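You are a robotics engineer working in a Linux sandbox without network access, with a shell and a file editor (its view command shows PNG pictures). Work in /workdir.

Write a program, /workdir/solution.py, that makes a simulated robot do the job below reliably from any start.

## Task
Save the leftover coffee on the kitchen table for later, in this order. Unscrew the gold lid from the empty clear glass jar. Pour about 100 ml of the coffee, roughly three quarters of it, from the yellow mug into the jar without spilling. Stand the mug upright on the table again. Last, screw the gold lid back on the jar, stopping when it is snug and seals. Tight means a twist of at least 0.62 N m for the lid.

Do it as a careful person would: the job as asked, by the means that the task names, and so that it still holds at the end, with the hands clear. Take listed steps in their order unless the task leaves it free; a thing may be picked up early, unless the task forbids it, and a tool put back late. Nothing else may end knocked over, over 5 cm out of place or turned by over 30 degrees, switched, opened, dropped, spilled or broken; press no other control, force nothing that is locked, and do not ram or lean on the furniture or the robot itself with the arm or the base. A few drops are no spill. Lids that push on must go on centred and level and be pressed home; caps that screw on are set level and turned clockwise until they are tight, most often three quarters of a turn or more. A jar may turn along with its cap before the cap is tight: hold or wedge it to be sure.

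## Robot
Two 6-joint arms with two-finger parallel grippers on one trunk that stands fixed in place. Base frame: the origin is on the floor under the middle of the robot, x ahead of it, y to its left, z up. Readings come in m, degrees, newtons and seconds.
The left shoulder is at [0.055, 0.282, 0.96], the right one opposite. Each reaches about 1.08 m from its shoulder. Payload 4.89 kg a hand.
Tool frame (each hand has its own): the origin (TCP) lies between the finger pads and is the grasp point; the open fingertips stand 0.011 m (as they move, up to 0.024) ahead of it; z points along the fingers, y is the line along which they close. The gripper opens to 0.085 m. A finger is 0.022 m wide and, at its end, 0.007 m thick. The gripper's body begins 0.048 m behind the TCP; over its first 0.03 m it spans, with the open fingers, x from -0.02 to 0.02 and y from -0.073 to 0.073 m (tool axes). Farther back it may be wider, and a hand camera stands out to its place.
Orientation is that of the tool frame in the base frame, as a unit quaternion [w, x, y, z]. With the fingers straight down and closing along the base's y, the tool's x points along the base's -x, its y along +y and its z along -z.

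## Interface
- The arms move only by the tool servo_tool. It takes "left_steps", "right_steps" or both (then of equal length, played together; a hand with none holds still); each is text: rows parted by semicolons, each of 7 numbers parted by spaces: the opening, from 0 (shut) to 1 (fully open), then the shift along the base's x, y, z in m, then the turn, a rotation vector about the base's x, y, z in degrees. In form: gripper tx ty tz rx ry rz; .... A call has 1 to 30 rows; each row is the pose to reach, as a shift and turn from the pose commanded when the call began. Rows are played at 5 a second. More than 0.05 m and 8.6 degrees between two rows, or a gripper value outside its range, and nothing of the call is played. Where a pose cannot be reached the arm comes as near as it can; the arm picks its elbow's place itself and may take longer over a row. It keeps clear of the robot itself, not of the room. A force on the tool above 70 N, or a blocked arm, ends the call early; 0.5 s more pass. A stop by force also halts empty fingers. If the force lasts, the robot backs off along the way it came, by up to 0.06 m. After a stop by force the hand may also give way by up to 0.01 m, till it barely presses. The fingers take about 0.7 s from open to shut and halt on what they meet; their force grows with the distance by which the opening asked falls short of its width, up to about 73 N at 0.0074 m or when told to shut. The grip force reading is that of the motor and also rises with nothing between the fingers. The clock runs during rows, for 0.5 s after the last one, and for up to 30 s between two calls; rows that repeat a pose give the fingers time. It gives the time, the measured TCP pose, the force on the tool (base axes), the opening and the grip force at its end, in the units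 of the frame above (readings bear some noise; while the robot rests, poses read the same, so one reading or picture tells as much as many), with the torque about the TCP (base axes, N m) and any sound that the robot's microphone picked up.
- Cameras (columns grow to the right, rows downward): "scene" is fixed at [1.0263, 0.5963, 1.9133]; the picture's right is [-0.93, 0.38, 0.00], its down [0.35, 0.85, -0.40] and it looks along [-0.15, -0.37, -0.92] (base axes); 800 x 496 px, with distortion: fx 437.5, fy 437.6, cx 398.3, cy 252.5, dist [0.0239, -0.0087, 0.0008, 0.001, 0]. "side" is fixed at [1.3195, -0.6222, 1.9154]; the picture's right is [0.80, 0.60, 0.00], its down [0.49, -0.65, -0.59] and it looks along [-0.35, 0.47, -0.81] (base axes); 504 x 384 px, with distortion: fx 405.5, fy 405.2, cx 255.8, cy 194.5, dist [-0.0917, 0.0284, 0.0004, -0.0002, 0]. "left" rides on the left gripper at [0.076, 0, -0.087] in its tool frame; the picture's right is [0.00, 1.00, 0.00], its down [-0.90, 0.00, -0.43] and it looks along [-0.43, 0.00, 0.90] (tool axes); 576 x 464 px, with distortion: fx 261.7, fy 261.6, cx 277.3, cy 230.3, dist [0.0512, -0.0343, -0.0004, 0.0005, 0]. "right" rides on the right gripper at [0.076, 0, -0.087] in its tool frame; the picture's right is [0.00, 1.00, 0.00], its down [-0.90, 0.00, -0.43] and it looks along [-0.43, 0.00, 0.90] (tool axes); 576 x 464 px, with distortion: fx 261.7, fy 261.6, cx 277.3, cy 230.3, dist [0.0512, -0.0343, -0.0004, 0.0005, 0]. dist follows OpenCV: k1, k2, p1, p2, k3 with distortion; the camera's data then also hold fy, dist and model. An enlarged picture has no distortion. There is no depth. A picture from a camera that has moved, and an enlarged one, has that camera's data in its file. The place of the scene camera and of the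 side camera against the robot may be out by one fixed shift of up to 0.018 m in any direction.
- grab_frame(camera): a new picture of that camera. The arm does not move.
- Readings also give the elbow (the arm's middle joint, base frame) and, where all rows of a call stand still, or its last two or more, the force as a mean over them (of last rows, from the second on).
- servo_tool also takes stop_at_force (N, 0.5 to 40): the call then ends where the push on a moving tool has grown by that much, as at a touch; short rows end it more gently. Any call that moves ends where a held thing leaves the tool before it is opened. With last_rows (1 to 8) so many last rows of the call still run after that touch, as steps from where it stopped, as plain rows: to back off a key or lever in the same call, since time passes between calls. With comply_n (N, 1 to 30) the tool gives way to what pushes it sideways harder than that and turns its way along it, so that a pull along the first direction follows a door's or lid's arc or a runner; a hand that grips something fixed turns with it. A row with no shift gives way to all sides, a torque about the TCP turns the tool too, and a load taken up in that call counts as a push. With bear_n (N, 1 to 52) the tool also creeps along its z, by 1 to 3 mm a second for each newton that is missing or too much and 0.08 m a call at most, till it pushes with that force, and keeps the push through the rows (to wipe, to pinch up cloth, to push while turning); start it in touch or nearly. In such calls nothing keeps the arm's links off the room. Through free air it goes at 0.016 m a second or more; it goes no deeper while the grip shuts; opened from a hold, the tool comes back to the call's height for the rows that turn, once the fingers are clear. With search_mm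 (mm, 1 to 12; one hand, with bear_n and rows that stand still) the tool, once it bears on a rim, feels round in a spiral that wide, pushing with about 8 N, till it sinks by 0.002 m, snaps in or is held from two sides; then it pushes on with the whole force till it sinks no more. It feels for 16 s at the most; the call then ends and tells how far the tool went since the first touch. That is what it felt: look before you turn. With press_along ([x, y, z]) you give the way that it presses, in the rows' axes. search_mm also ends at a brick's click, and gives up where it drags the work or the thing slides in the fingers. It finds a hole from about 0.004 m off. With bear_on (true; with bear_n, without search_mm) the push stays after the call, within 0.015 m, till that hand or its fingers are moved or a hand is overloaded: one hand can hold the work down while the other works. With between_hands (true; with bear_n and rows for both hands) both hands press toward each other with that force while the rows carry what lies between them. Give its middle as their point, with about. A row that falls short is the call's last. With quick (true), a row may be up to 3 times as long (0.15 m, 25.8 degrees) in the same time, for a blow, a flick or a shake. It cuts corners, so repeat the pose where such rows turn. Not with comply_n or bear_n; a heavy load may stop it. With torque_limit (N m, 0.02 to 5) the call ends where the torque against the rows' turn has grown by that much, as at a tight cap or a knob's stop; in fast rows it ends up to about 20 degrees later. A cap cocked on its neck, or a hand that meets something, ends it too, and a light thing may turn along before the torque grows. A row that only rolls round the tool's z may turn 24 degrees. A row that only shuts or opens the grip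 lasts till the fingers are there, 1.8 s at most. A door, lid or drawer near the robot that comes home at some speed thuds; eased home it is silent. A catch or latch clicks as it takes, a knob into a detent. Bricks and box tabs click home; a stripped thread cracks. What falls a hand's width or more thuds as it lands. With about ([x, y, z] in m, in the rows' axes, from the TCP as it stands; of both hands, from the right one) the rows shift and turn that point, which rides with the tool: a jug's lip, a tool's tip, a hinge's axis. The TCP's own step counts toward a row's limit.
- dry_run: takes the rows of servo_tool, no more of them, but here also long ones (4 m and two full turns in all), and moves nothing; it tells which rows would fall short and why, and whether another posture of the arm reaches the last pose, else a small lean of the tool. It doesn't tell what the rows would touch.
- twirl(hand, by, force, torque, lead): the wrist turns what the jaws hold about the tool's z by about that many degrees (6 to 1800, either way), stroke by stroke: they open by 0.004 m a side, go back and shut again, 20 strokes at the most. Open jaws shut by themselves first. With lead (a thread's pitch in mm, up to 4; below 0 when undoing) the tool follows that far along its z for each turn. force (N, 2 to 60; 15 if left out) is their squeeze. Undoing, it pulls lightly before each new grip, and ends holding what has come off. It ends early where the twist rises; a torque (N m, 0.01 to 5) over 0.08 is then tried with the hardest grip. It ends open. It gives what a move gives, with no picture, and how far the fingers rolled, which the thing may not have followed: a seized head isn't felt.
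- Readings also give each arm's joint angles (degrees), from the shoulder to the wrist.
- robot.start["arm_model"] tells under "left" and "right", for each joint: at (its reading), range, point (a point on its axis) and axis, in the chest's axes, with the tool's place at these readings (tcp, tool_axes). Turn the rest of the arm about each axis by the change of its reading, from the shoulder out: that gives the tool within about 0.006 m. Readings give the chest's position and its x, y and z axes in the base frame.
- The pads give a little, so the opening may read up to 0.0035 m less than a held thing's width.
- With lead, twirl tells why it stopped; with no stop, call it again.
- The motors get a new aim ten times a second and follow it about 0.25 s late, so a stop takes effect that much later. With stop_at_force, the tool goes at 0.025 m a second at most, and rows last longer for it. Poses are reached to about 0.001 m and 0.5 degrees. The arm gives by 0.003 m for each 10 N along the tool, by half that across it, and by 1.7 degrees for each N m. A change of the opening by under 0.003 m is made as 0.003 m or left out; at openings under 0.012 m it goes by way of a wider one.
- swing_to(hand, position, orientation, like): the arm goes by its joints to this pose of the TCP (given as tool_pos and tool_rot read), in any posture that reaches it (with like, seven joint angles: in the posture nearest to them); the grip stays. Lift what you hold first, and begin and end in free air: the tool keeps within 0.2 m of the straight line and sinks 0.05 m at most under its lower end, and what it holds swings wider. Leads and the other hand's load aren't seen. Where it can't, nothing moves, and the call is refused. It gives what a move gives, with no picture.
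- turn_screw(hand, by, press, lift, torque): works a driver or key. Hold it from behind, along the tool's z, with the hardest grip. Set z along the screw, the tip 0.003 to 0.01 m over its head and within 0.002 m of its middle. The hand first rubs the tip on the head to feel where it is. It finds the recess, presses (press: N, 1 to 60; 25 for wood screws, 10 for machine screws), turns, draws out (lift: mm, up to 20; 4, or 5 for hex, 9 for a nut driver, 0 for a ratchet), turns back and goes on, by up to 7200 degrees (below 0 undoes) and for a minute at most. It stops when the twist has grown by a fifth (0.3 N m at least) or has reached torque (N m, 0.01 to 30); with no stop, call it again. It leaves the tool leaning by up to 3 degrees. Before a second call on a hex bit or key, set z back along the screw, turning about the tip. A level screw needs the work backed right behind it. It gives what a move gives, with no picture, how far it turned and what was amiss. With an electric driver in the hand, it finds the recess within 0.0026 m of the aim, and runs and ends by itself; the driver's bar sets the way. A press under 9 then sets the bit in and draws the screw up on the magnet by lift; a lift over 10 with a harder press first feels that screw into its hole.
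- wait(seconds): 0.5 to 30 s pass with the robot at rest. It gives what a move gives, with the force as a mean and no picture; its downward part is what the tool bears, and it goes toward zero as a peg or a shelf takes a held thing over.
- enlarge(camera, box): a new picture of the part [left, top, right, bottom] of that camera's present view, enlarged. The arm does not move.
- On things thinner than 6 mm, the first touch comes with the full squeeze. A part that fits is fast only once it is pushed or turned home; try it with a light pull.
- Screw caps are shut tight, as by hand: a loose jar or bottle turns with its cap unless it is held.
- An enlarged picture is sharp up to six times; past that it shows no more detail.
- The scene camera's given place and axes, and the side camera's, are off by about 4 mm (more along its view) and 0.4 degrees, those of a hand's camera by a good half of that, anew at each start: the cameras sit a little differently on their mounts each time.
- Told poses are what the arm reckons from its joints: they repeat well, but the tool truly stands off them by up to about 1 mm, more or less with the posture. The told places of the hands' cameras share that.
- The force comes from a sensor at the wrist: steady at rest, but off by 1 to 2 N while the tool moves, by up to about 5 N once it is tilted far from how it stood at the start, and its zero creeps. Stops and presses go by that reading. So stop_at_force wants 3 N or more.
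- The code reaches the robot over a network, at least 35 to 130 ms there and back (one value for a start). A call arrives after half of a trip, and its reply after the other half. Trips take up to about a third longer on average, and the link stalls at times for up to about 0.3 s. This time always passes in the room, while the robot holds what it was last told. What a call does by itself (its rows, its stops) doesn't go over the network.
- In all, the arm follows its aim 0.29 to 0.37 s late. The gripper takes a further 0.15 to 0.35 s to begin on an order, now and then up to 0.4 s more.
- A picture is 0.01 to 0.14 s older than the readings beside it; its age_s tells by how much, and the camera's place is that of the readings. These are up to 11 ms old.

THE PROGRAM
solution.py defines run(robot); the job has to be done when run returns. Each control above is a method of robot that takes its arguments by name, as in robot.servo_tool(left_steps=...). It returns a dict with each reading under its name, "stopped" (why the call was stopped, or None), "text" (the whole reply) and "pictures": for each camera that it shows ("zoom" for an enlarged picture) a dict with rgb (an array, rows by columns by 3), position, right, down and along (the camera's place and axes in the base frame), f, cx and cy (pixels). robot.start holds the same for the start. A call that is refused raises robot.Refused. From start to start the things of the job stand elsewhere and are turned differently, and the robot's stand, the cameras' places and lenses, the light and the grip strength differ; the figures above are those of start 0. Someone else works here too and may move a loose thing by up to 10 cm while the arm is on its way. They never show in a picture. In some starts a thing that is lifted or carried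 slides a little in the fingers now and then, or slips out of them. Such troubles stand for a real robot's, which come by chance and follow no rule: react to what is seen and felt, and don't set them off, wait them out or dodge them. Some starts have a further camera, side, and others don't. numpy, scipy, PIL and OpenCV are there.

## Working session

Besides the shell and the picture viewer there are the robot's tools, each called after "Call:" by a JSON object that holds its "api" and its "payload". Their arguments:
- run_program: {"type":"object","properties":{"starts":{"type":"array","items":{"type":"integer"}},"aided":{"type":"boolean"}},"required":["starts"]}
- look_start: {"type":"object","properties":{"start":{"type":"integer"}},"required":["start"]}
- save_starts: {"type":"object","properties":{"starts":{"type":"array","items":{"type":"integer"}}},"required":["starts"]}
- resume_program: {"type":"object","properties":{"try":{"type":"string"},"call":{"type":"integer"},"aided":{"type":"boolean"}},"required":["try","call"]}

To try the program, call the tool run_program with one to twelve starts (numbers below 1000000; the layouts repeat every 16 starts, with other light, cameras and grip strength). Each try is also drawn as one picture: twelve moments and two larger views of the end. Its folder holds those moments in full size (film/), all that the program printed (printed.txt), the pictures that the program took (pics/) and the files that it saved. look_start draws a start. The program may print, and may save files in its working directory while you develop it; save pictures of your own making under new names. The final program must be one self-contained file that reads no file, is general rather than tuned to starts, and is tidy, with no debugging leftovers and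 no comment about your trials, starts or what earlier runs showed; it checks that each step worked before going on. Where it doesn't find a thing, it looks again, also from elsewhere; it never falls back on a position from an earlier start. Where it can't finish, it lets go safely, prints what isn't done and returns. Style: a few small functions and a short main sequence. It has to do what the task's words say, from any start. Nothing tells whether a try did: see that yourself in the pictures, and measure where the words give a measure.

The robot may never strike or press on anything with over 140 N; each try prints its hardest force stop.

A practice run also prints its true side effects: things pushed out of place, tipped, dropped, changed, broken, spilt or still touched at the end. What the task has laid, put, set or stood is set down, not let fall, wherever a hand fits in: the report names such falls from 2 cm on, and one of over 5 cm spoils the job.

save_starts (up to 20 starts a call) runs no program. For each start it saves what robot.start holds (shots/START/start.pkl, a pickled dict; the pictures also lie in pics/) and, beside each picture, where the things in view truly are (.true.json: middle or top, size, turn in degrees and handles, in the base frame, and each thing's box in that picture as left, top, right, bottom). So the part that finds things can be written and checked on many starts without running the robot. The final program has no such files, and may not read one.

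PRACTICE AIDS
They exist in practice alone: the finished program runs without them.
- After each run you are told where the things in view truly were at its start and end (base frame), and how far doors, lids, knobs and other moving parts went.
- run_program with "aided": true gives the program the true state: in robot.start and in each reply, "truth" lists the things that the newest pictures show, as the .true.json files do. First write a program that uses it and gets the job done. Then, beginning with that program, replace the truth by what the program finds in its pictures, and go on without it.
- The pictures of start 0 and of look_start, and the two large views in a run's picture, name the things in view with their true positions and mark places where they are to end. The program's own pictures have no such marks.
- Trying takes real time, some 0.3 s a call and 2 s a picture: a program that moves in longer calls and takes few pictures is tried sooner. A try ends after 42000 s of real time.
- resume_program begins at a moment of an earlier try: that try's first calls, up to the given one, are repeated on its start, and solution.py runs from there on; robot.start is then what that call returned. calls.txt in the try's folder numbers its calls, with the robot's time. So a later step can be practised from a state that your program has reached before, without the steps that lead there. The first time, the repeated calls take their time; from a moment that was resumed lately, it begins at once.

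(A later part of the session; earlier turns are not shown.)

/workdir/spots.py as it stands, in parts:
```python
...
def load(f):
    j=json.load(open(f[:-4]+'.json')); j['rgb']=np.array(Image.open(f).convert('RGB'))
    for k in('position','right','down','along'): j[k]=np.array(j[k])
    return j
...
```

Call:
{"api": "run_program", "payload": {"starts": [640204,640221,640238,640255,800000,800017,800034,800051,800068,800085,800102,800119]}}

```text
start 640204: the program ran to its end; ended at 313 s after 171 calls; force stops 0; side effects: none; picture: runs/061_start640204/film.png
truly, at the start (base frame, m): empty jar middle [0.686, 0.096, 0.8], turned 178.0 degrees; mug middle [0.82, -0.008, 0.8], turned 130.0 degrees; kitchen table top [0.945, -0.075, 0.75], turned 180.0 degrees; lid middle [0.685, 0.097, 0.845], turned 178.0 degrees; sweetener box middle [0.715, -0.22, 0.778], turned 165.0 degrees; jug lid middle [0.854, -0.446, 0.929], turned to -0.0 degrees (shut 0.0, open 75.0); folded glasses middle [0.675, 0.26, 0.771], turned -118.0 degrees
truly, at the end (base frame, m): empty jar middle [0.686, 0.097, 0.8], turned 179.0 degrees; mug middle [0.819, -0.01, 0.8], turned 137.0 degrees; kitchen table top [0.945, -0.075, 0.75], turned 180.0 degrees; lid middle [0.685, 0.098, 0.845], turned -86.0 degrees; folded glasses middle [0.675, 0.26, 0.771], turned -118.0 degrees; sweetener box middle [0.715, -0.22, 0.778], turned 165.0 degrees; jug lid middle [0.854, -0.446, 0.929], turned to -0.0 degrees (shut 0.0, open 75.0); biscuit middle [0.808, -0.24, 0.778], turned 156.0 degrees; biscuit middle [0.824, -0.246, 0.778], turned 157.0 degrees; biscuit middle [0.84, -0.253, 0.778], turned 157.0 degrees; biscuit middle [0.857, -0.259, 0.778], turned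 157.0 degrees; thermal jug middle [0.837, -0.44, 0.84], turned 162.0 degrees; biscuit middle [0.873, -0.266, 0.778], turned 157.0 degrees; biscuit middle [0.889, -0.272, 0.778], turned 157.0 degrees; biscuit middle [0.905, -0.279, 0.778], turned 157.0 degrees
truly, parts that move: jug lid turns from 0 (shut) to 75 (open) degrees: -0 at the start, -0 to -0 on the way, -0 at the end
The jar holds 99 ml of coffee.
The lid is tight at 0.83 N m.

start 640221: the program ran to its end; ended at 295 s after 158 calls; force stops 0; side effects: none; picture: runs/061_start640221/film.png
truly, at the start (base frame, m): empty jar middle [0.688, 0.1, 0.8], turned 76.0 degrees; mug middle [0.82, -0.008, 0.8], turned 130.0 degrees; kitchen table top [0.945, -0.075, 0.75], turned 180.0 degrees; lid middle [0.687, 0.101, 0.845], turned 76.0 degrees; folded glasses middle [0.675, 0.26, 0.771], turned -118.0 degrees
truly, at the end (base frame, m): empty jar middle [0.688, 0.102, 0.8], turned 76.0 degrees; mug middle [0.821, -0.008, 0.8], turned 130.0 degrees; kitchen table top [0.945, -0.075, 0.75], turned 180.0 degrees; lid middle [0.687, 0.103, 0.845], turned 88.0 degrees; folded glasses middle [0.675, 0.26, 0.771], turned -118.0 degrees; sweetener box middle [0.715, -0.22, 0.778], turned 165.0 degrees; jug lid middle [0.854, -0.446, 0.929], turned to -0.0 degrees (shut 0.0, open 75.0); biscuit middle [0.808, -0.24, 0.778], turned 156.0 degrees; biscuit middle [0.824, -0.246, 0.778], turned 157.0 degrees; biscuit middle [0.84, -0.253, 0.778], turned 157.0 degrees; biscuit middle [0.857, -0.259, 0.778], turned 157.0 degrees; thermal jug middle [0.837, -0.44, 0.84], turned 162.0 degrees; biscuit middle [0.873, -0.266, 0.778], turned 157.0 degrees; biscuit middle [0.889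, -0.272, 0.778], turned 157.0 degrees; biscuit middle [0.905, -0.279, 0.778], turned 156.0 degrees
truly, parts that move: jug lid turns from 0 (shut) to 75 (open) degrees: -0 at the start, -0 to -0 on the way, -0 at the end
The jar holds 99 ml of coffee.
The lid is tight at 0.87 N m.

start 640238: the program ran to its end; ended at 308 s after 166 calls; force stops 0; side effects: none; picture: runs/061_start640238/film.png
truly, at the start (base frame, m): empty jar middle [0.75, 0.096, 0.8], turned -92.0 degrees; mug middle [0.87, -0.008, 0.8], turned 130.0 degrees; kitchen table top [0.995, -0.075, 0.75], turned 180.0 degrees; sweetener box middle [0.765, -0.22, 0.778], turned 165.0 degrees; jug lid middle [0.904, -0.446, 0.929], turned to -0.0 degrees (shut 0.0, open 75.0); biscuit middle [0.857, -0.242, 0.778], turned 158.0 degrees; biscuit middle [0.873, -0.249, 0.778], turned 158.0 degrees; biscuit middle [0.889, -0.256, 0.778], turned 158.0 degrees; biscuit middle [0.905, -0.262, 0.778], turned 158.0 degrees; biscuit middle [0.922, -0.269, 0.778], turned 158.0 degrees; lid middle [0.749, 0.097, 0.845], turned -92.0 degrees; thermal jug middle [0.887, -0.44, 0.84], turned 162.0 degrees; biscuit middle [0.938, -0.275, 0.778], turned 158.0 degrees; biscuit middle [0.954, -0.282, 0.778], turned 158.0 degrees; biscuit tray middle [0.95, -0.281, 0.765], turned 158.0 degrees; biscuit middle [0.97, -0.288, 0.778], turned 158.0 degrees
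truly, at the end (base frame, m): empty jar middle [0.75, 0.101, 0.8], turned -88.0 degrees; mug middle [0.87, -0.009, 0.8], turned 130.0 degrees; kitchen table top [0.995, -0.075, 0.75], turned 180.0 degrees; lid middle [0.749, 0.103, 0.845], turned 13.0 degrees; folded glasses middle [0.725, 0.26, 0.771], turned -118.0 degrees; sweetener box middle [0.765, -0.22, 0.778], turned 165.0 degrees; jug lid middle [0.904, -0.446, 0.929], turned to -0.0 degrees (shut 0.0, open 75.0); biscuit middle [0.858, -0.24, 0.778], turned 156.0 degrees; biscuit middle [0.874, -0.246, 0.778], turned 156.0 degrees; biscuit middle [0.89, -0.253, 0.778], turned 156.0 degrees; biscuit middle [0.906, -0.259, 0.778], turned 157.0 degrees
truly, parts that move: jug lid turns from 0 (shut) to 75 (open) degrees: -0 at the start, -0 to -0 on the way, -0 at the end
The jar holds 98 ml of coffee.
The lid is tight at 0.81 N m.

start 640255: the program ran to its end; ended at 305 s after 170 calls; force stops 0; side effects: none; picture: runs/061_start640255/film.png
truly, at the start (base frame, m): empty jar middle [0.813, 0.108, 0.8], turned 96.0 degrees; mug middle [0.82, -0.008, 0.8], turned 130.0 degrees; kitchen table top [0.945, -0.075, 0.75], turned 180.0 degrees; folded glasses middle [0.675, 0.26, 0.771], turned -118.0 degrees; lid middle [0.813, 0.108, 0.845], turned 96.0 degrees; sweetener box middle [0.715, -0.22, 0.778], turned 165.0 degrees; biscuit middle [0.807, -0.242, 0.778], turned 158.0 degrees; biscuit middle [0.823, -0.249, 0.778], turned 158.0 degrees; jug lid middle [0.854, -0.446, 0.929], turned to -0.0 degrees (shut 0.0, open 75.0)
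truly, at the end (base frame, m): empty jar middle [0.763, 0.097, 0.8], turned 93.0 degrees; mug middle [0.819, -0.01, 0.8], turned 137.0 degrees; kitchen table top [0.945, -0.075, 0.75], turned 180.0 degrees; folded glasses middle [0.675, 0.26, 0.771], turned -118.0 degrees; sweetener box middle [0.716, -0.221, 0.778], turned 164.0 degrees; lid middle [0.764, 0.096, 0.845], turned -167.0 degrees; jug lid middle [0.854, -0.446, 0.929], turned to -0.0 degrees (shut 0.0, open 75.0); biscuit middle [0.808, -0.24, 0.778], turned 156.0 degrees; biscuit middle [0.824, -0.246, 0.778], turned 156.0 degrees; biscuit middle [0.84, -0.253, 0.778], turned 157.0 degrees; biscuit middle [0.856, -0.259, 0.778], turned 157.0 degrees; thermal jug middle [0.837, -0.44, 0.84], turned 162.0 degrees; biscuit middle [0.873, -0.266, 0.778], turned 157.0 degrees; biscuit middle [0.889, -0.272, 0.778], turned 157.0 degrees; biscuit middle [0.905, -0.279, 0.778], turned 157.0 degrees
truly, parts that move: jug lid turns from 0 (shut) to 75 (open) degrees: -0 at the start, -0 to -0 on the way, -0 at the end
The jar holds 95 ml of coffee.
The lid is tight at 0.87 N m.

start 800000: the program ran to its end; ended at 373 s after 203 calls; force stops 0; side effects: none; picture: runs/061_start800000/film.png
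truly, at the start (base frame, m): empty jar middle [0.779, 0.109, 0.8], turned 85.0 degrees; mug middle [0.87, -0.008, 0.8], turned 130.0 degrees; kitchen table top [0.995, -0.075, 0.75], turned 180.0 degrees; folded glasses middle [0.725, 0.26, 0.771], turned -118.0 degrees; lid middle [0.778, 0.11, 0.845], turned 85.0 degrees; sweetener box middle [0.765, -0.22, 0.778], turned 165.0 degrees
truly, at the end (base frame, m): empty jar middle [0.763, 0.097, 0.8], turned 88.0 degrees; mug middle [0.868, -0.011, 0.8], turned 138.0 degrees; kitchen table top [0.995, -0.075, 0.75], turned 180.0 degrees; lid middle [0.763, 0.097, 0.845], turned -171.0 degrees; folded glasses middle [0.725, 0.26, 0.771], turned -118.0 degrees; sweetener box middle [0.765, -0.22, 0.778], turned 165.0 degrees; jug lid middle [0.904, -0.446, 0.929], turned to -0.0 degrees (shut 0.0, open 75.0); biscuit middle [0.858, -0.24, 0.778], turned 156.0 degrees; biscuit middle [0.874, -0.246, 0.778], turned 157.0 degrees; biscuit middle [0.89, -0.253, 0.778], turned 157.0 degrees; biscuit middle [0.906, -0.259, 0.778], turned 157.0 degrees
truly, parts that move: jug lid turns from 0 (shut) to 75 (open) degrees: -0 at the start, -0 to -0 on the way, -0 at the end
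Mishap: the jar has slid down in the fingers.
The jar holds 98 ml of coffee.
The lid is tight at 0.83 N m.

start 800017: the program ran to its end; ended at 370 s after 193 calls; force stops 0; side effects: none; picture: runs/061_start800017/film.png
truly, at the start (base frame, m): empty jar middle [0.803, 0.106, 0.8], turned 178.0 degrees; mug middle [0.82, -0.008, 0.8], turned 130.0 degrees; kitchen table top [0.945, -0.075, 0.75], turned 180.0 degrees; jug lid middle [0.854, -0.446, 0.929], turned to -0.0 degrees (shut 0.0, open 75.0); sweetener box middle [0.715, -0.22, 0.778], turned 165.0 degrees; biscuit middle [0.807, -0.242, 0.778], turned 158.0 degrees; biscuit middle [0.823, -0.249, 0.778], turned 158.0 degrees; biscuit middle [0.839, -0.256, 0.778], turned 158.0 degrees; thermal jug middle [0.837, -0.44, 0.84], turned 162.0 degrees; biscuit middle [0.855, -0.262, 0.778], turned 158.0 degrees; folded glasses middle [0.675, 0.26, 0.771], turned -118.0 degrees; biscuit middle [0.872, -0.269, 0.778], turned 158.0 degrees; biscuit middle [0.888, -0.275, 0.778], turned 158.0 degrees; biscuit middle [0.904, -0.282, 0.778], turned 158.0 degrees; biscuit middle [0.92, -0.288, 0.778], turned 158.0 degrees; biscuit tray middle [0.9, -0.281, 0.765], turned 158.0 degrees
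truly, at the end (base frame, m): empty jar middle [0.765, 0.096, 0.8], turned -179.0 degrees; mug middle [0.818, -0.008, 0.8], turned 138.0 degrees; kitchen table top [0.945, -0.075, 0.75], turned 180.0 degrees; folded glasses middle [0.675, 0.26, 0.771], turned -118.0 degrees; sweetener box middle [0.715, -0.22, 0.778], turned 164.0 degrees; lid middle [0.766, 0.095, 0.845], turned -81.0 degrees; jug lid middle [0.854, -0.446, 0.929], turned to -0.0 degrees (shut 0.0, open 75.0); biscuit middle [0.808, -0.24, 0.778], turned 156.0 degrees; biscuit middle [0.824, -0.246, 0.778], turned 157.0 degrees; biscuit middle [0.84, -0.253, 0.778], turned 157.0 degrees; biscuit middle [0.856, -0.259, 0.778], turned 157.0 degrees; thermal jug middle [0.837, -0.44, 0.84], turned 162.0 degrees; biscuit middle [0.873, -0.266, 0.778], turned 157.0 degrees; biscuit middle [0.889, -0.272, 0.778], turned 157.0 degrees; biscuit middle [0.905, -0.279, 0.778], turned 157.0 degrees
truly, parts that move: jug lid turns from 0 (shut) to 75 (open) degrees: -0 at the start, -0 to -0 on the way, -0 at the end
The jar holds 87 ml of coffee.
The jar holds 106 ml of coffee.
The lid is tight at 0.86 N m.

start 800034: the program ran to its end; ended at 310 s after 167 calls; force stops 0; side effects: none; picture: runs/061_start800034/film.png
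truly, at the start (base frame, m): empty jar middle [0.795, 0.062, 0.8], turned 179.0 degrees; mug middle [0.87, -0.058, 0.8], turned 130.0 degrees; kitchen table top [0.995, -0.125, 0.75], turned 180.0 degrees; folded glasses middle [0.725, 0.21, 0.771], turned -118.0 degrees; lid middle [0.795, 0.062, 0.845], turned 179.0 degrees; sweetener box middle [0.765, -0.27, 0.778], turned 165.0 degrees
truly, at the end (base frame, m): empty jar middle [0.795, 0.062, 0.8], turned 178.0 degrees; mug middle [0.871, -0.059, 0.8], turned 130.0 degrees; kitchen table top [0.995, -0.125, 0.75], turned 180.0 degrees; folded glasses middle [0.725, 0.21, 0.771], turned -118.0 degrees; sweetener box middle [0.765, -0.27, 0.778], turned 165.0 degrees; lid middle [0.795, 0.061, 0.845], turned -80.0 degrees; biscuit middle [0.858, -0.29, 0.778], turned 156.0 degrees; biscuit middle [0.874, -0.296, 0.778], turned 156.0 degrees; jug lid middle [0.904, -0.496, 0.929], turned to -0.0 degrees (shut 0.0, open 75.0); biscuit middle [0.89, -0.303, 0.778], turned 156.0 degrees; biscuit middle [0.906, -0.309, 0.778], turned 157.0 degrees
truly, parts that move: jug lid turns from 0 (shut) to 75 (open) degrees: -0 at the start, -0 to -0 on the way, -0 at the end
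The jar holds 102 ml of coffee.
The lid is tight at 0.88 N m.

start 800051: the program ran to its end; ended at 299 s after 169 calls; force stops 0; side effects: none; picture: runs/061_start800051/film.png
truly, at the start (base frame, m): empty jar middle [0.69, 0.09, 0.8], turned -90.0 degrees; mug middle [0.82, -0.008, 0.8], turned 130.0 degrees; kitchen table top [0.945, -0.075, 0.75], turned 180.0 degrees; sweetener box middle [0.715, -0.22, 0.778], turned 165.0 degrees; folded glasses middle [0.675, 0.26, 0.771], turned -118.0 degrees; lid middle [0.688, 0.091, 0.845], turned -90.0 degrees; jug lid middle [0.854, -0.446, 0.929], turned to -0.0 degrees (shut 0.0, open 75.0); biscuit middle [0.807, -0.242, 0.778], turned 158.0 degrees; biscuit middle [0.823, -0.249, 0.778], turned 158.0 degrees; biscuit middle [0.839, -0.256, 0.778], turned 158.0 degrees; biscuit middle [0.855, -0.262, 0.778], turned 158.0 degrees; thermal jug middle [0.837, -0.44, 0.84], turned 162.0 degrees; biscuit middle [0.872, -0.269, 0.778], turned 158.0 degrees; biscuit middle [0.888, -0.275, 0.778], turned 158.0 degrees
truly, at the end (base frame, m): empty jar middle [0.687, 0.089, 0.8], turned -92.0 degrees; mug middle [0.82, -0.009, 0.8], turned 130.0 degrees; kitchen table top [0.945, -0.075, 0.75], turned 180.0 degrees; lid middle [0.687, 0.09, 0.845], turned 10.0 degrees; folded glasses middle [0.675, 0.26, 0.771], turned -118.0 degrees; sweetener box middle [0.715, -0.22, 0.778], turned 165.0 degrees; jug lid middle [0.854, -0.446, 0.929], turned to -0.0 degrees (shut 0.0, open 75.0); biscuit middle [0.808, -0.24, 0.778], turned 156.0 degrees; biscuit middle [0.824, -0.246, 0.778], turned 156.0 degrees; biscuit middle [0.84, -0.253, 0.778], turned 157.0 degrees; biscuit middle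 [0.856, -0.259, 0.778], turned 157.0 degrees; thermal jug middle [0.837, -0.44, 0.84], turned 162.0 degrees; biscuit middle [0.873, -0.266, 0.778], turned 157.0 degrees; biscuit middle [0.889, -0.272, 0.778], turned 157.0 degrees; biscuit middle [0.905, -0.279, 0.778], turned 157.0 degrees
truly, parts that move: jug lid turns from 0 (shut) to 75 (open) degrees: -0 at the start, -0 to -0 on the way, -0 at the end
The jar holds 97 ml of coffee.
The lid is tight at 0.86 N m.

start 800068: the program ran to its end; ended at 373 s after 202 calls; force stops 0; side effects: none; picture: runs/061_start800068/film.png
truly, at the start (base frame, m): empty jar middle [0.686, 0.097, 0.8], turned 172.0 degrees; mug middle [0.82, -0.008, 0.8], turned 130.0 degrees; kitchen table top [0.945, -0.075, 0.75], turned 180.0 degrees; sweetener box middle [0.715, -0.22, 0.778], turned 165.0 degrees; lid middle [0.685, 0.098, 0.845], turned 172.0 degrees; biscuit middle [0.807, -0.242, 0.778], turned 158.0 degrees; folded glasses middle [0.675, 0.26, 0.771], turned -118.0 degrees; biscuit middle [0.823, -0.249, 0.778], turned 158.0 degrees; jug lid middle [0.854, -0.446, 0.929], turned to -0.0 degrees (shut 0.0, open 75.0); biscuit middle [0.839, -0.256, 0.778], turned 158.0 degrees; biscuit middle [0.855, -0.262, 0.778], turned 158.0 degrees; biscuit middle [0.872, -0.269, 0.778], turned 158.0 degrees; biscuit middle [0.888, -0.275, 0.778], turned 158.0 degrees
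truly, at the end (base frame, m): empty jar middle [0.687, 0.099, 0.8], turned 177.0 degrees; mug middle [0.823, -0.008, 0.8], turned 130.0 degrees; kitchen table top [0.945, -0.075, 0.75], turned 180.0 degrees; lid middle [0.686, 0.1, 0.845], turned -81.0 degrees; folded glasses middle [0.675, 0.26, 0.771], turned -118.0 degrees; sweetener box middle [0.715, -0.22, 0.778], turned 165.0 degrees; jug lid middle [0.854, -0.446, 0.929], turned to -0.0 degrees (shut 0.0, open 75.0); biscuit middle [0.808, -0.24, 0.778], turned 156.0 degrees; biscuit middle [0.824, -0.246, 0.778], turned 157.0 degrees; biscuit middle [0.84, -0.253, 0.778], turned 157.0 degrees; biscuit middle [0.856, -0.259, 0.778], turned 157.0 degrees; thermal jug middle [0.837, -0.44, 0.84], turned 162.0 degrees; biscuit middle [0.873, -0.266, 0.778], turned 157.0 degrees; biscuit middle [0.889, -0.272, 0.778], turned 157.0 degrees; biscuit middle [0.905, -0.279, 0.778], turned 157.0 degrees
truly, parts that move: jug lid turns from 0 (shut) to 75 (open) degrees: -0 at the start, -0 to -0 on the way, -0 at the end
Mishap: the jar has slid down in the fingers.
The jar holds 99 ml of coffee.
The lid is tight at 0.86 N m.

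start 800085: the program ran to its end; ended at 292 s after 159 calls; force stops 0; side effects: none; picture: runs/061_start800085/film.png
truly, at the start (base frame, m): empty jar middle [0.747, 0.106, 0.8], turned -83.0 degrees; mug middle [0.87, -0.008, 0.8], turned 130.0 degrees; kitchen table top [0.995, -0.075, 0.75], turned 180.0 degrees; lid middle [0.746, 0.107, 0.845], turned -83.0 degrees; folded glasses middle [0.725, 0.26, 0.771], turned -118.0 degrees
truly, at the end (base frame, m): empty jar middle [0.747, 0.106, 0.8], turned -87.0 degrees; mug middle [0.873, -0.009, 0.8], turned 132.0 degrees; kitchen table top [0.995, -0.075, 0.75], turned 180.0 degrees; lid middle [0.746, 0.107, 0.845], turned -75.0 degrees; folded glasses middle [0.725, 0.26, 0.771], turned -118.0 degrees; sweetener box middle [0.765, -0.22, 0.778], turned 165.0 degrees; jug lid middle [0.904, -0.446, 0.929], turned to -0.0 degrees (shut 0.0, open 75.0); biscuit middle [0.858, -0.24, 0.778], turned 156.0 degrees; biscuit middle [0.874, -0.246, 0.778], turned 156.0 degrees; biscuit middle [0.89, -0.253, 0.778], turned 156.0 degrees; biscuit middle [0.906, -0.259, 0.778], turned 157.0 degrees
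truly, parts that move: jug lid turns from 0 (shut) to 75 (open) degrees: -0 at the start, -0 to -0 on the way, -0 at the end
The jar holds 97 ml of coffee.
The lid is tight at 0.88 N m.

start 800102: the program ran to its end; ended at 326 s after 172 calls; force stops 0; side effects: none; picture: runs/061_start800102/film.png
truly, at the start (base frame, m): empty jar middle [0.818, 0.106, 0.8], turned -179.0 degrees; mug middle [0.92, -0.008, 0.8], turned 130.0 degrees; kitchen table top [1.045, -0.075, 0.75], turned 180.0 degrees; folded glasses middle [0.775, 0.26, 0.771], turned -118.0 degrees; lid middle [0.817, 0.107, 0.845], turned -179.0 degrees
truly, at the end (base frame, m): empty jar middle [0.777, 0.079, 0.8], turned -177.0 degrees; mug middle [0.92, -0.01, 0.8], turned 130.0 degrees; kitchen table top [1.045, -0.075, 0.75], turned 180.0 degrees; lid middle [0.776, 0.079, 0.845], turned -80.0 degrees; folded glasses middle [0.775, 0.26, 0.771], turned -118.0 degrees; sweetener box middle [0.814, -0.218, 0.778], turned 165.0 degrees; jug lid middle [0.954, -0.446, 0.929], turned to -0.0 degrees (shut 0.0, open 75.0); biscuit middle [0.907, -0.238, 0.778], turned 156.0 degrees
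truly, parts that move: jug lid turns from 0 (shut) to 75 (open) degrees: -0 at the start, -0 to -0 on the way, -0 at the end
The jar holds 99 ml of coffee.
The lid is tight at 0.85 N m.

start 800119: the program ran to its end; ended at 306 s after 167 calls; force stops 0; side effects: none; picture: runs/061_start800119/film.png
truly, at the start (base frame, m): empty jar middle [0.69, 0.097, 0.8], turned -3.0 degrees; mug middle [0.82, -0.008, 0.8], turned 130.0 degrees; kitchen table top [0.945, -0.075, 0.75], turned 180.0 degrees; lid middle [0.689, 0.097, 0.845], turned -3.0 degrees; jug lid middle [0.854, -0.446, 0.929], turned to -0.0 degrees (shut 0.0, open 75.0); folded glasses middle [0.675, 0.26, 0.771], turned -118.0 degrees; sweetener box middle [0.715, -0.22, 0.778], turned 165.0 degrees; biscuit middle [0.807, -0.242, 0.778], turned 158.0 degrees; biscuit middle [0.823, -0.249, 0.778], turned 158.0 degrees; biscuit middle [0.839, -0.256, 0.778], turned 158.0 degrees; thermal jug middle [0.837, -0.44, 0.84], turned 162.0 degrees; biscuit middle [0.855, -0.262, 0.778], turned 158.0 degrees; biscuit middle [0.872, -0.269, 0.778], turned 158.0 degrees; biscuit middle [0.888, -0.275, 0.778], turned 158.0 degrees
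truly, at the end (base frame, m): empty jar middle [0.688, 0.097, 0.8], turned -2.0 degrees; mug middle [0.821, -0.01, 0.8], turned 130.0 degrees; kitchen table top [0.945, -0.075, 0.75], turned 180.0 degrees; lid middle [0.687, 0.097, 0.845], turned 100.0 degrees; folded glasses middle [0.675, 0.26, 0.771], turned -118.0 degrees; sweetener box middle [0.715, -0.22, 0.778], turned 165.0 degrees; jug lid middle [0.854, -0.446, 0.929], turned to -0.0 degrees (shut 0.0, open 75.0); biscuit middle [0.808, -0.24, 0.778], turned 156.0 degrees; biscuit middle [0.824, -0.246, 0.778], turned 157.0 degrees; biscuit middle [0.84, -0.253, 0.778], turned 157.0 degrees; biscuit middle [0.856, -0.259, 0.778], turned 157.0 degrees; thermal jug middle [0.837, -0.44, 0.84], turned 162.0 degrees; biscuit middle [0.873, -0.266, 0.778], turned 157.0 degrees; biscuit middle [0.889, -0.272, 0.778], turned 157.0 degrees; biscuit middle [0.905, -0.279, 0.778], turned 157.0 degrees
truly, parts that move: jug lid turns from 0 (shut) to 75 (open) degrees: -0 at the start, -0 to -0 on the way, -0 at the end
The jar holds 103 ml of coffee.
The lid is tight at 0.84 N m.
```

```bash
cd /workdir && python3 - <<'EOF'
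import glob, json, os
from PIL import Image, ImageDraw
order = [640204, 640221, 640238, 640255, 800000, 800017, 800034, 800051, 800068, 800085, 800102, 800119]
W, H = 320, 258
side, top = Image.new("RGB", (W * 4, H * 3)), Image.new("RGB", (W * 4, H * 3))
for i, s in enumerate(order):
    r = f"runs/061_start{s}/pics/"
    rights = sorted(glob.glob(r + "*_right.json"))
    level = [p for p in rights if json.load(open(p))["along"][2] > -0.7]
    lefts = sorted(glob.glob(r + "*_left.json"))
    for sheet, p, box in ((side, level[-1], (168, 60, 408, 253)), (top, lefts[-1], (48, 70, 528, 457))):
        im = Image.open(p[:-5] + ".png").convert("RGB").crop(box).resize((W, H), Image.LANCZOS)
        ImageDraw.Draw(im).text((4, 4), str(s), fill=(255, 0, 0))
        sheet.paste(im, (W * (i % 4), H * (i // 4)))
side.save("v_061_side.png"); top.save("v_061_top.png")
end = Image.new("RGB", (W * 4, H * 3))
for i, s in enumerate(order):
    p = sorted(glob.glob(f"runs/061_start{s}/pics/*_right.png"))[-1]
    im = Image.open(p).convert("RGB").resize((W, H), Image.LANCZOS)
    ImageDraw.Draw(im).text((4, 4), str(s), fill=(255, 0, 0))
    end.paste(im, (W * (i % 4), H * (i // 4)))
end.save("v_061_end.png")
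EOF
md5sum solution.py main.py runs/061_start800119/solution.py
```

```text
f0f03b700024c32c8dd2ef23b05adfe2  solution.py
f0f03b700024c32c8dd2ef23b05adfe2  main.py
f0f03b700024c32c8dd2ef23b05adfe2  runs/061_start800119/solution.py
```

View /workdir/v_061_side.png

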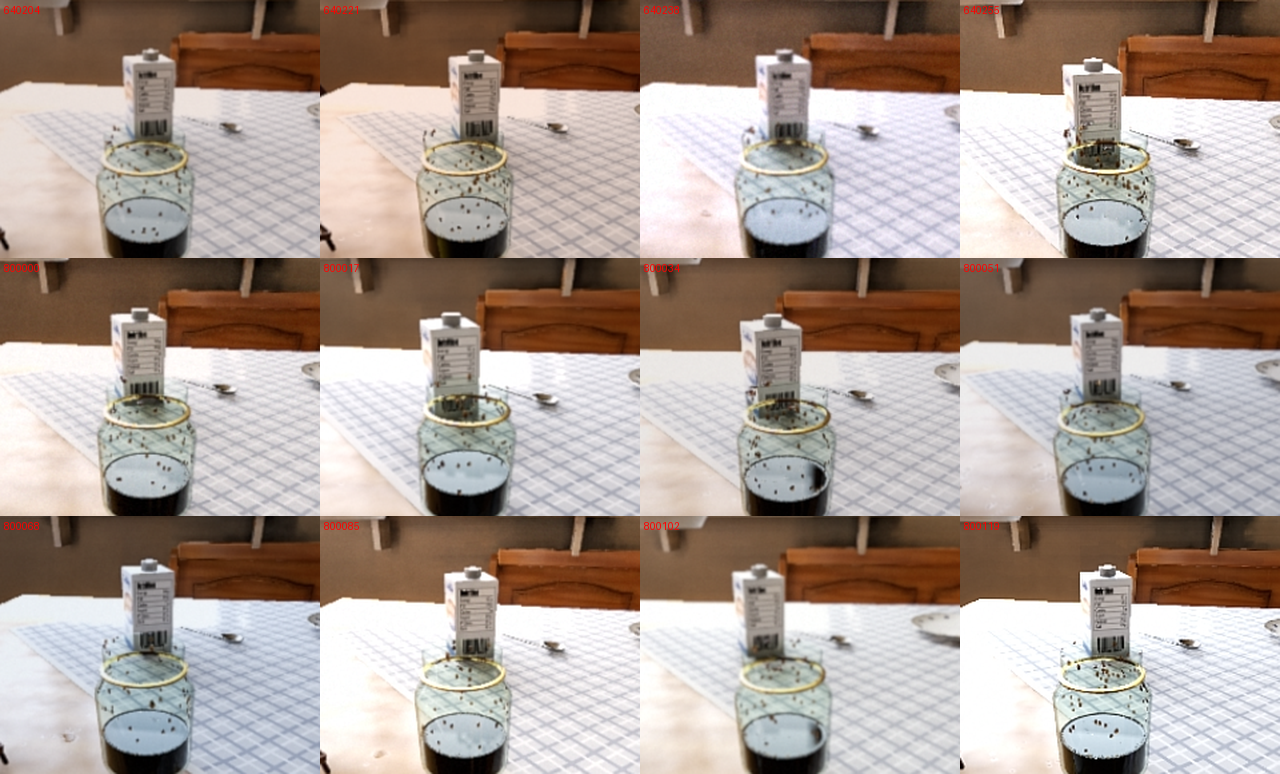

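View /workdir/v_061_top.png

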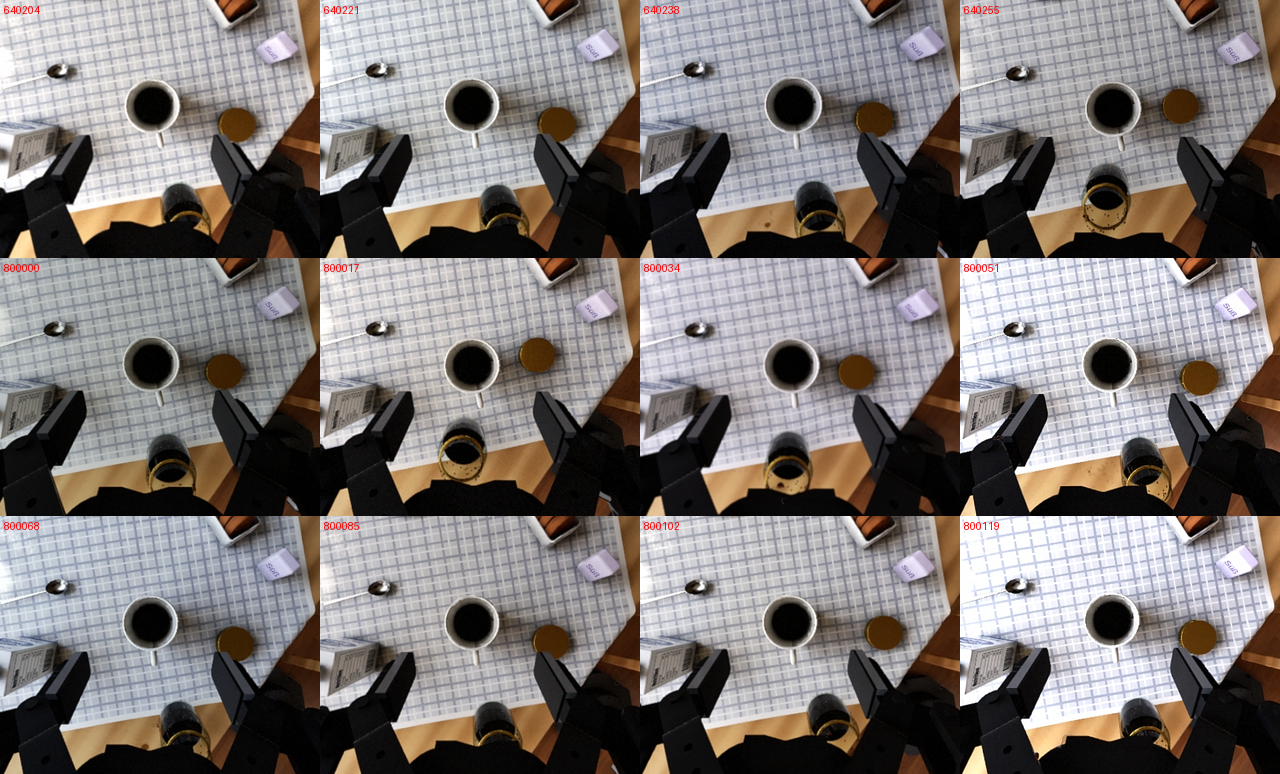

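View /workdir/v_061_end.png

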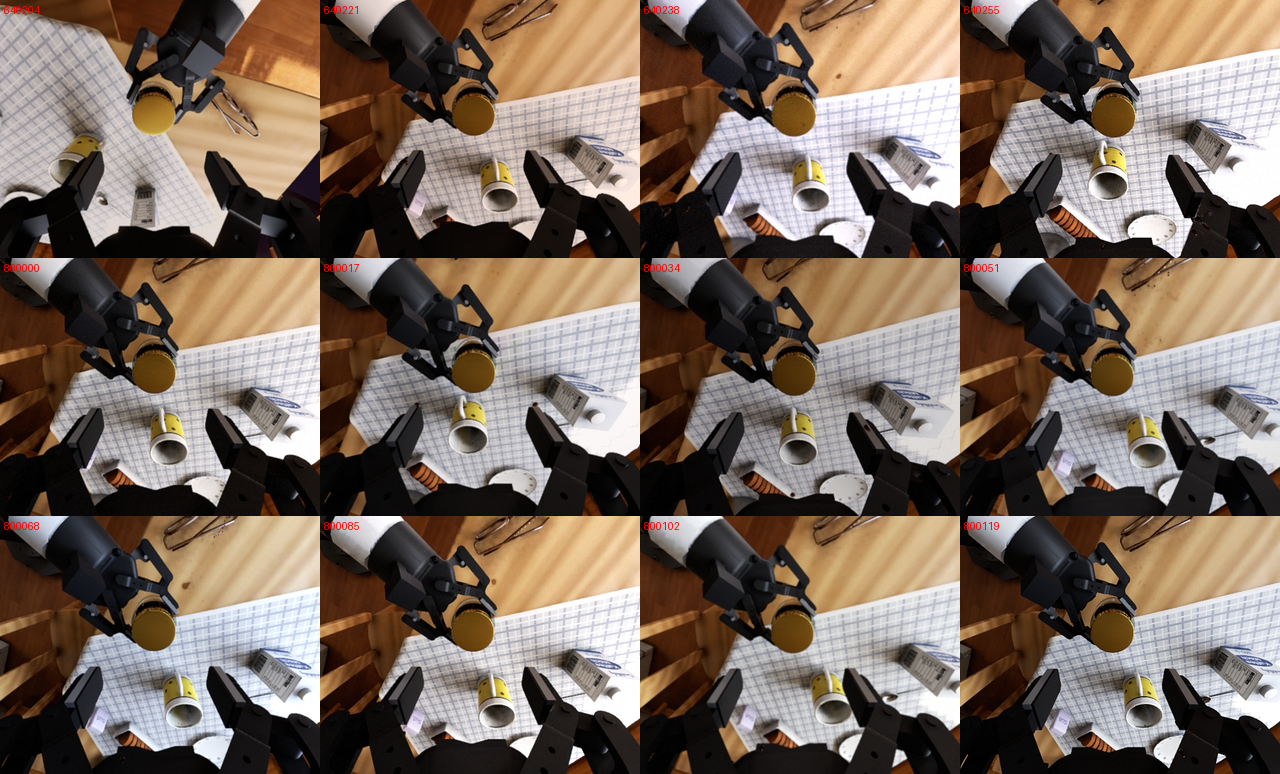

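```bash
cd /workdir && cmp solution.py runs/061_start800119/solution.py && echo "same file as tested" && wc -l solution.py && grep -nE "^(import|from) " solution.py && echo "--- file access / aids / trial notes:" && (grep -niE "open\(|pickle|json|truth|debug|todo|trial|earlier run|start [0-9]|sleep" solution.py || echo none) && echo "--- prints:" && grep -n "print(" solution.py
```

```text
same file as tested
685 solution.py
8:from contextlib import suppress
10:import numpy as np
11:from scipy import ndimage, optimize
12:from scipy.spatial.transform import Rotation
--- file access / aids / trial notes:
none
--- prints:
525:            print(f"The lid is tight at {right.read('torque')[2]:.2f} N m.")
645:        print(f"The jar holds {poured:.0f} ml of coffee.")
681:            print(f"Mishap: {problem}.")
685:        print("Not done:", ", ".join(step.__name__.replace("_", " ") for step in steps))
```

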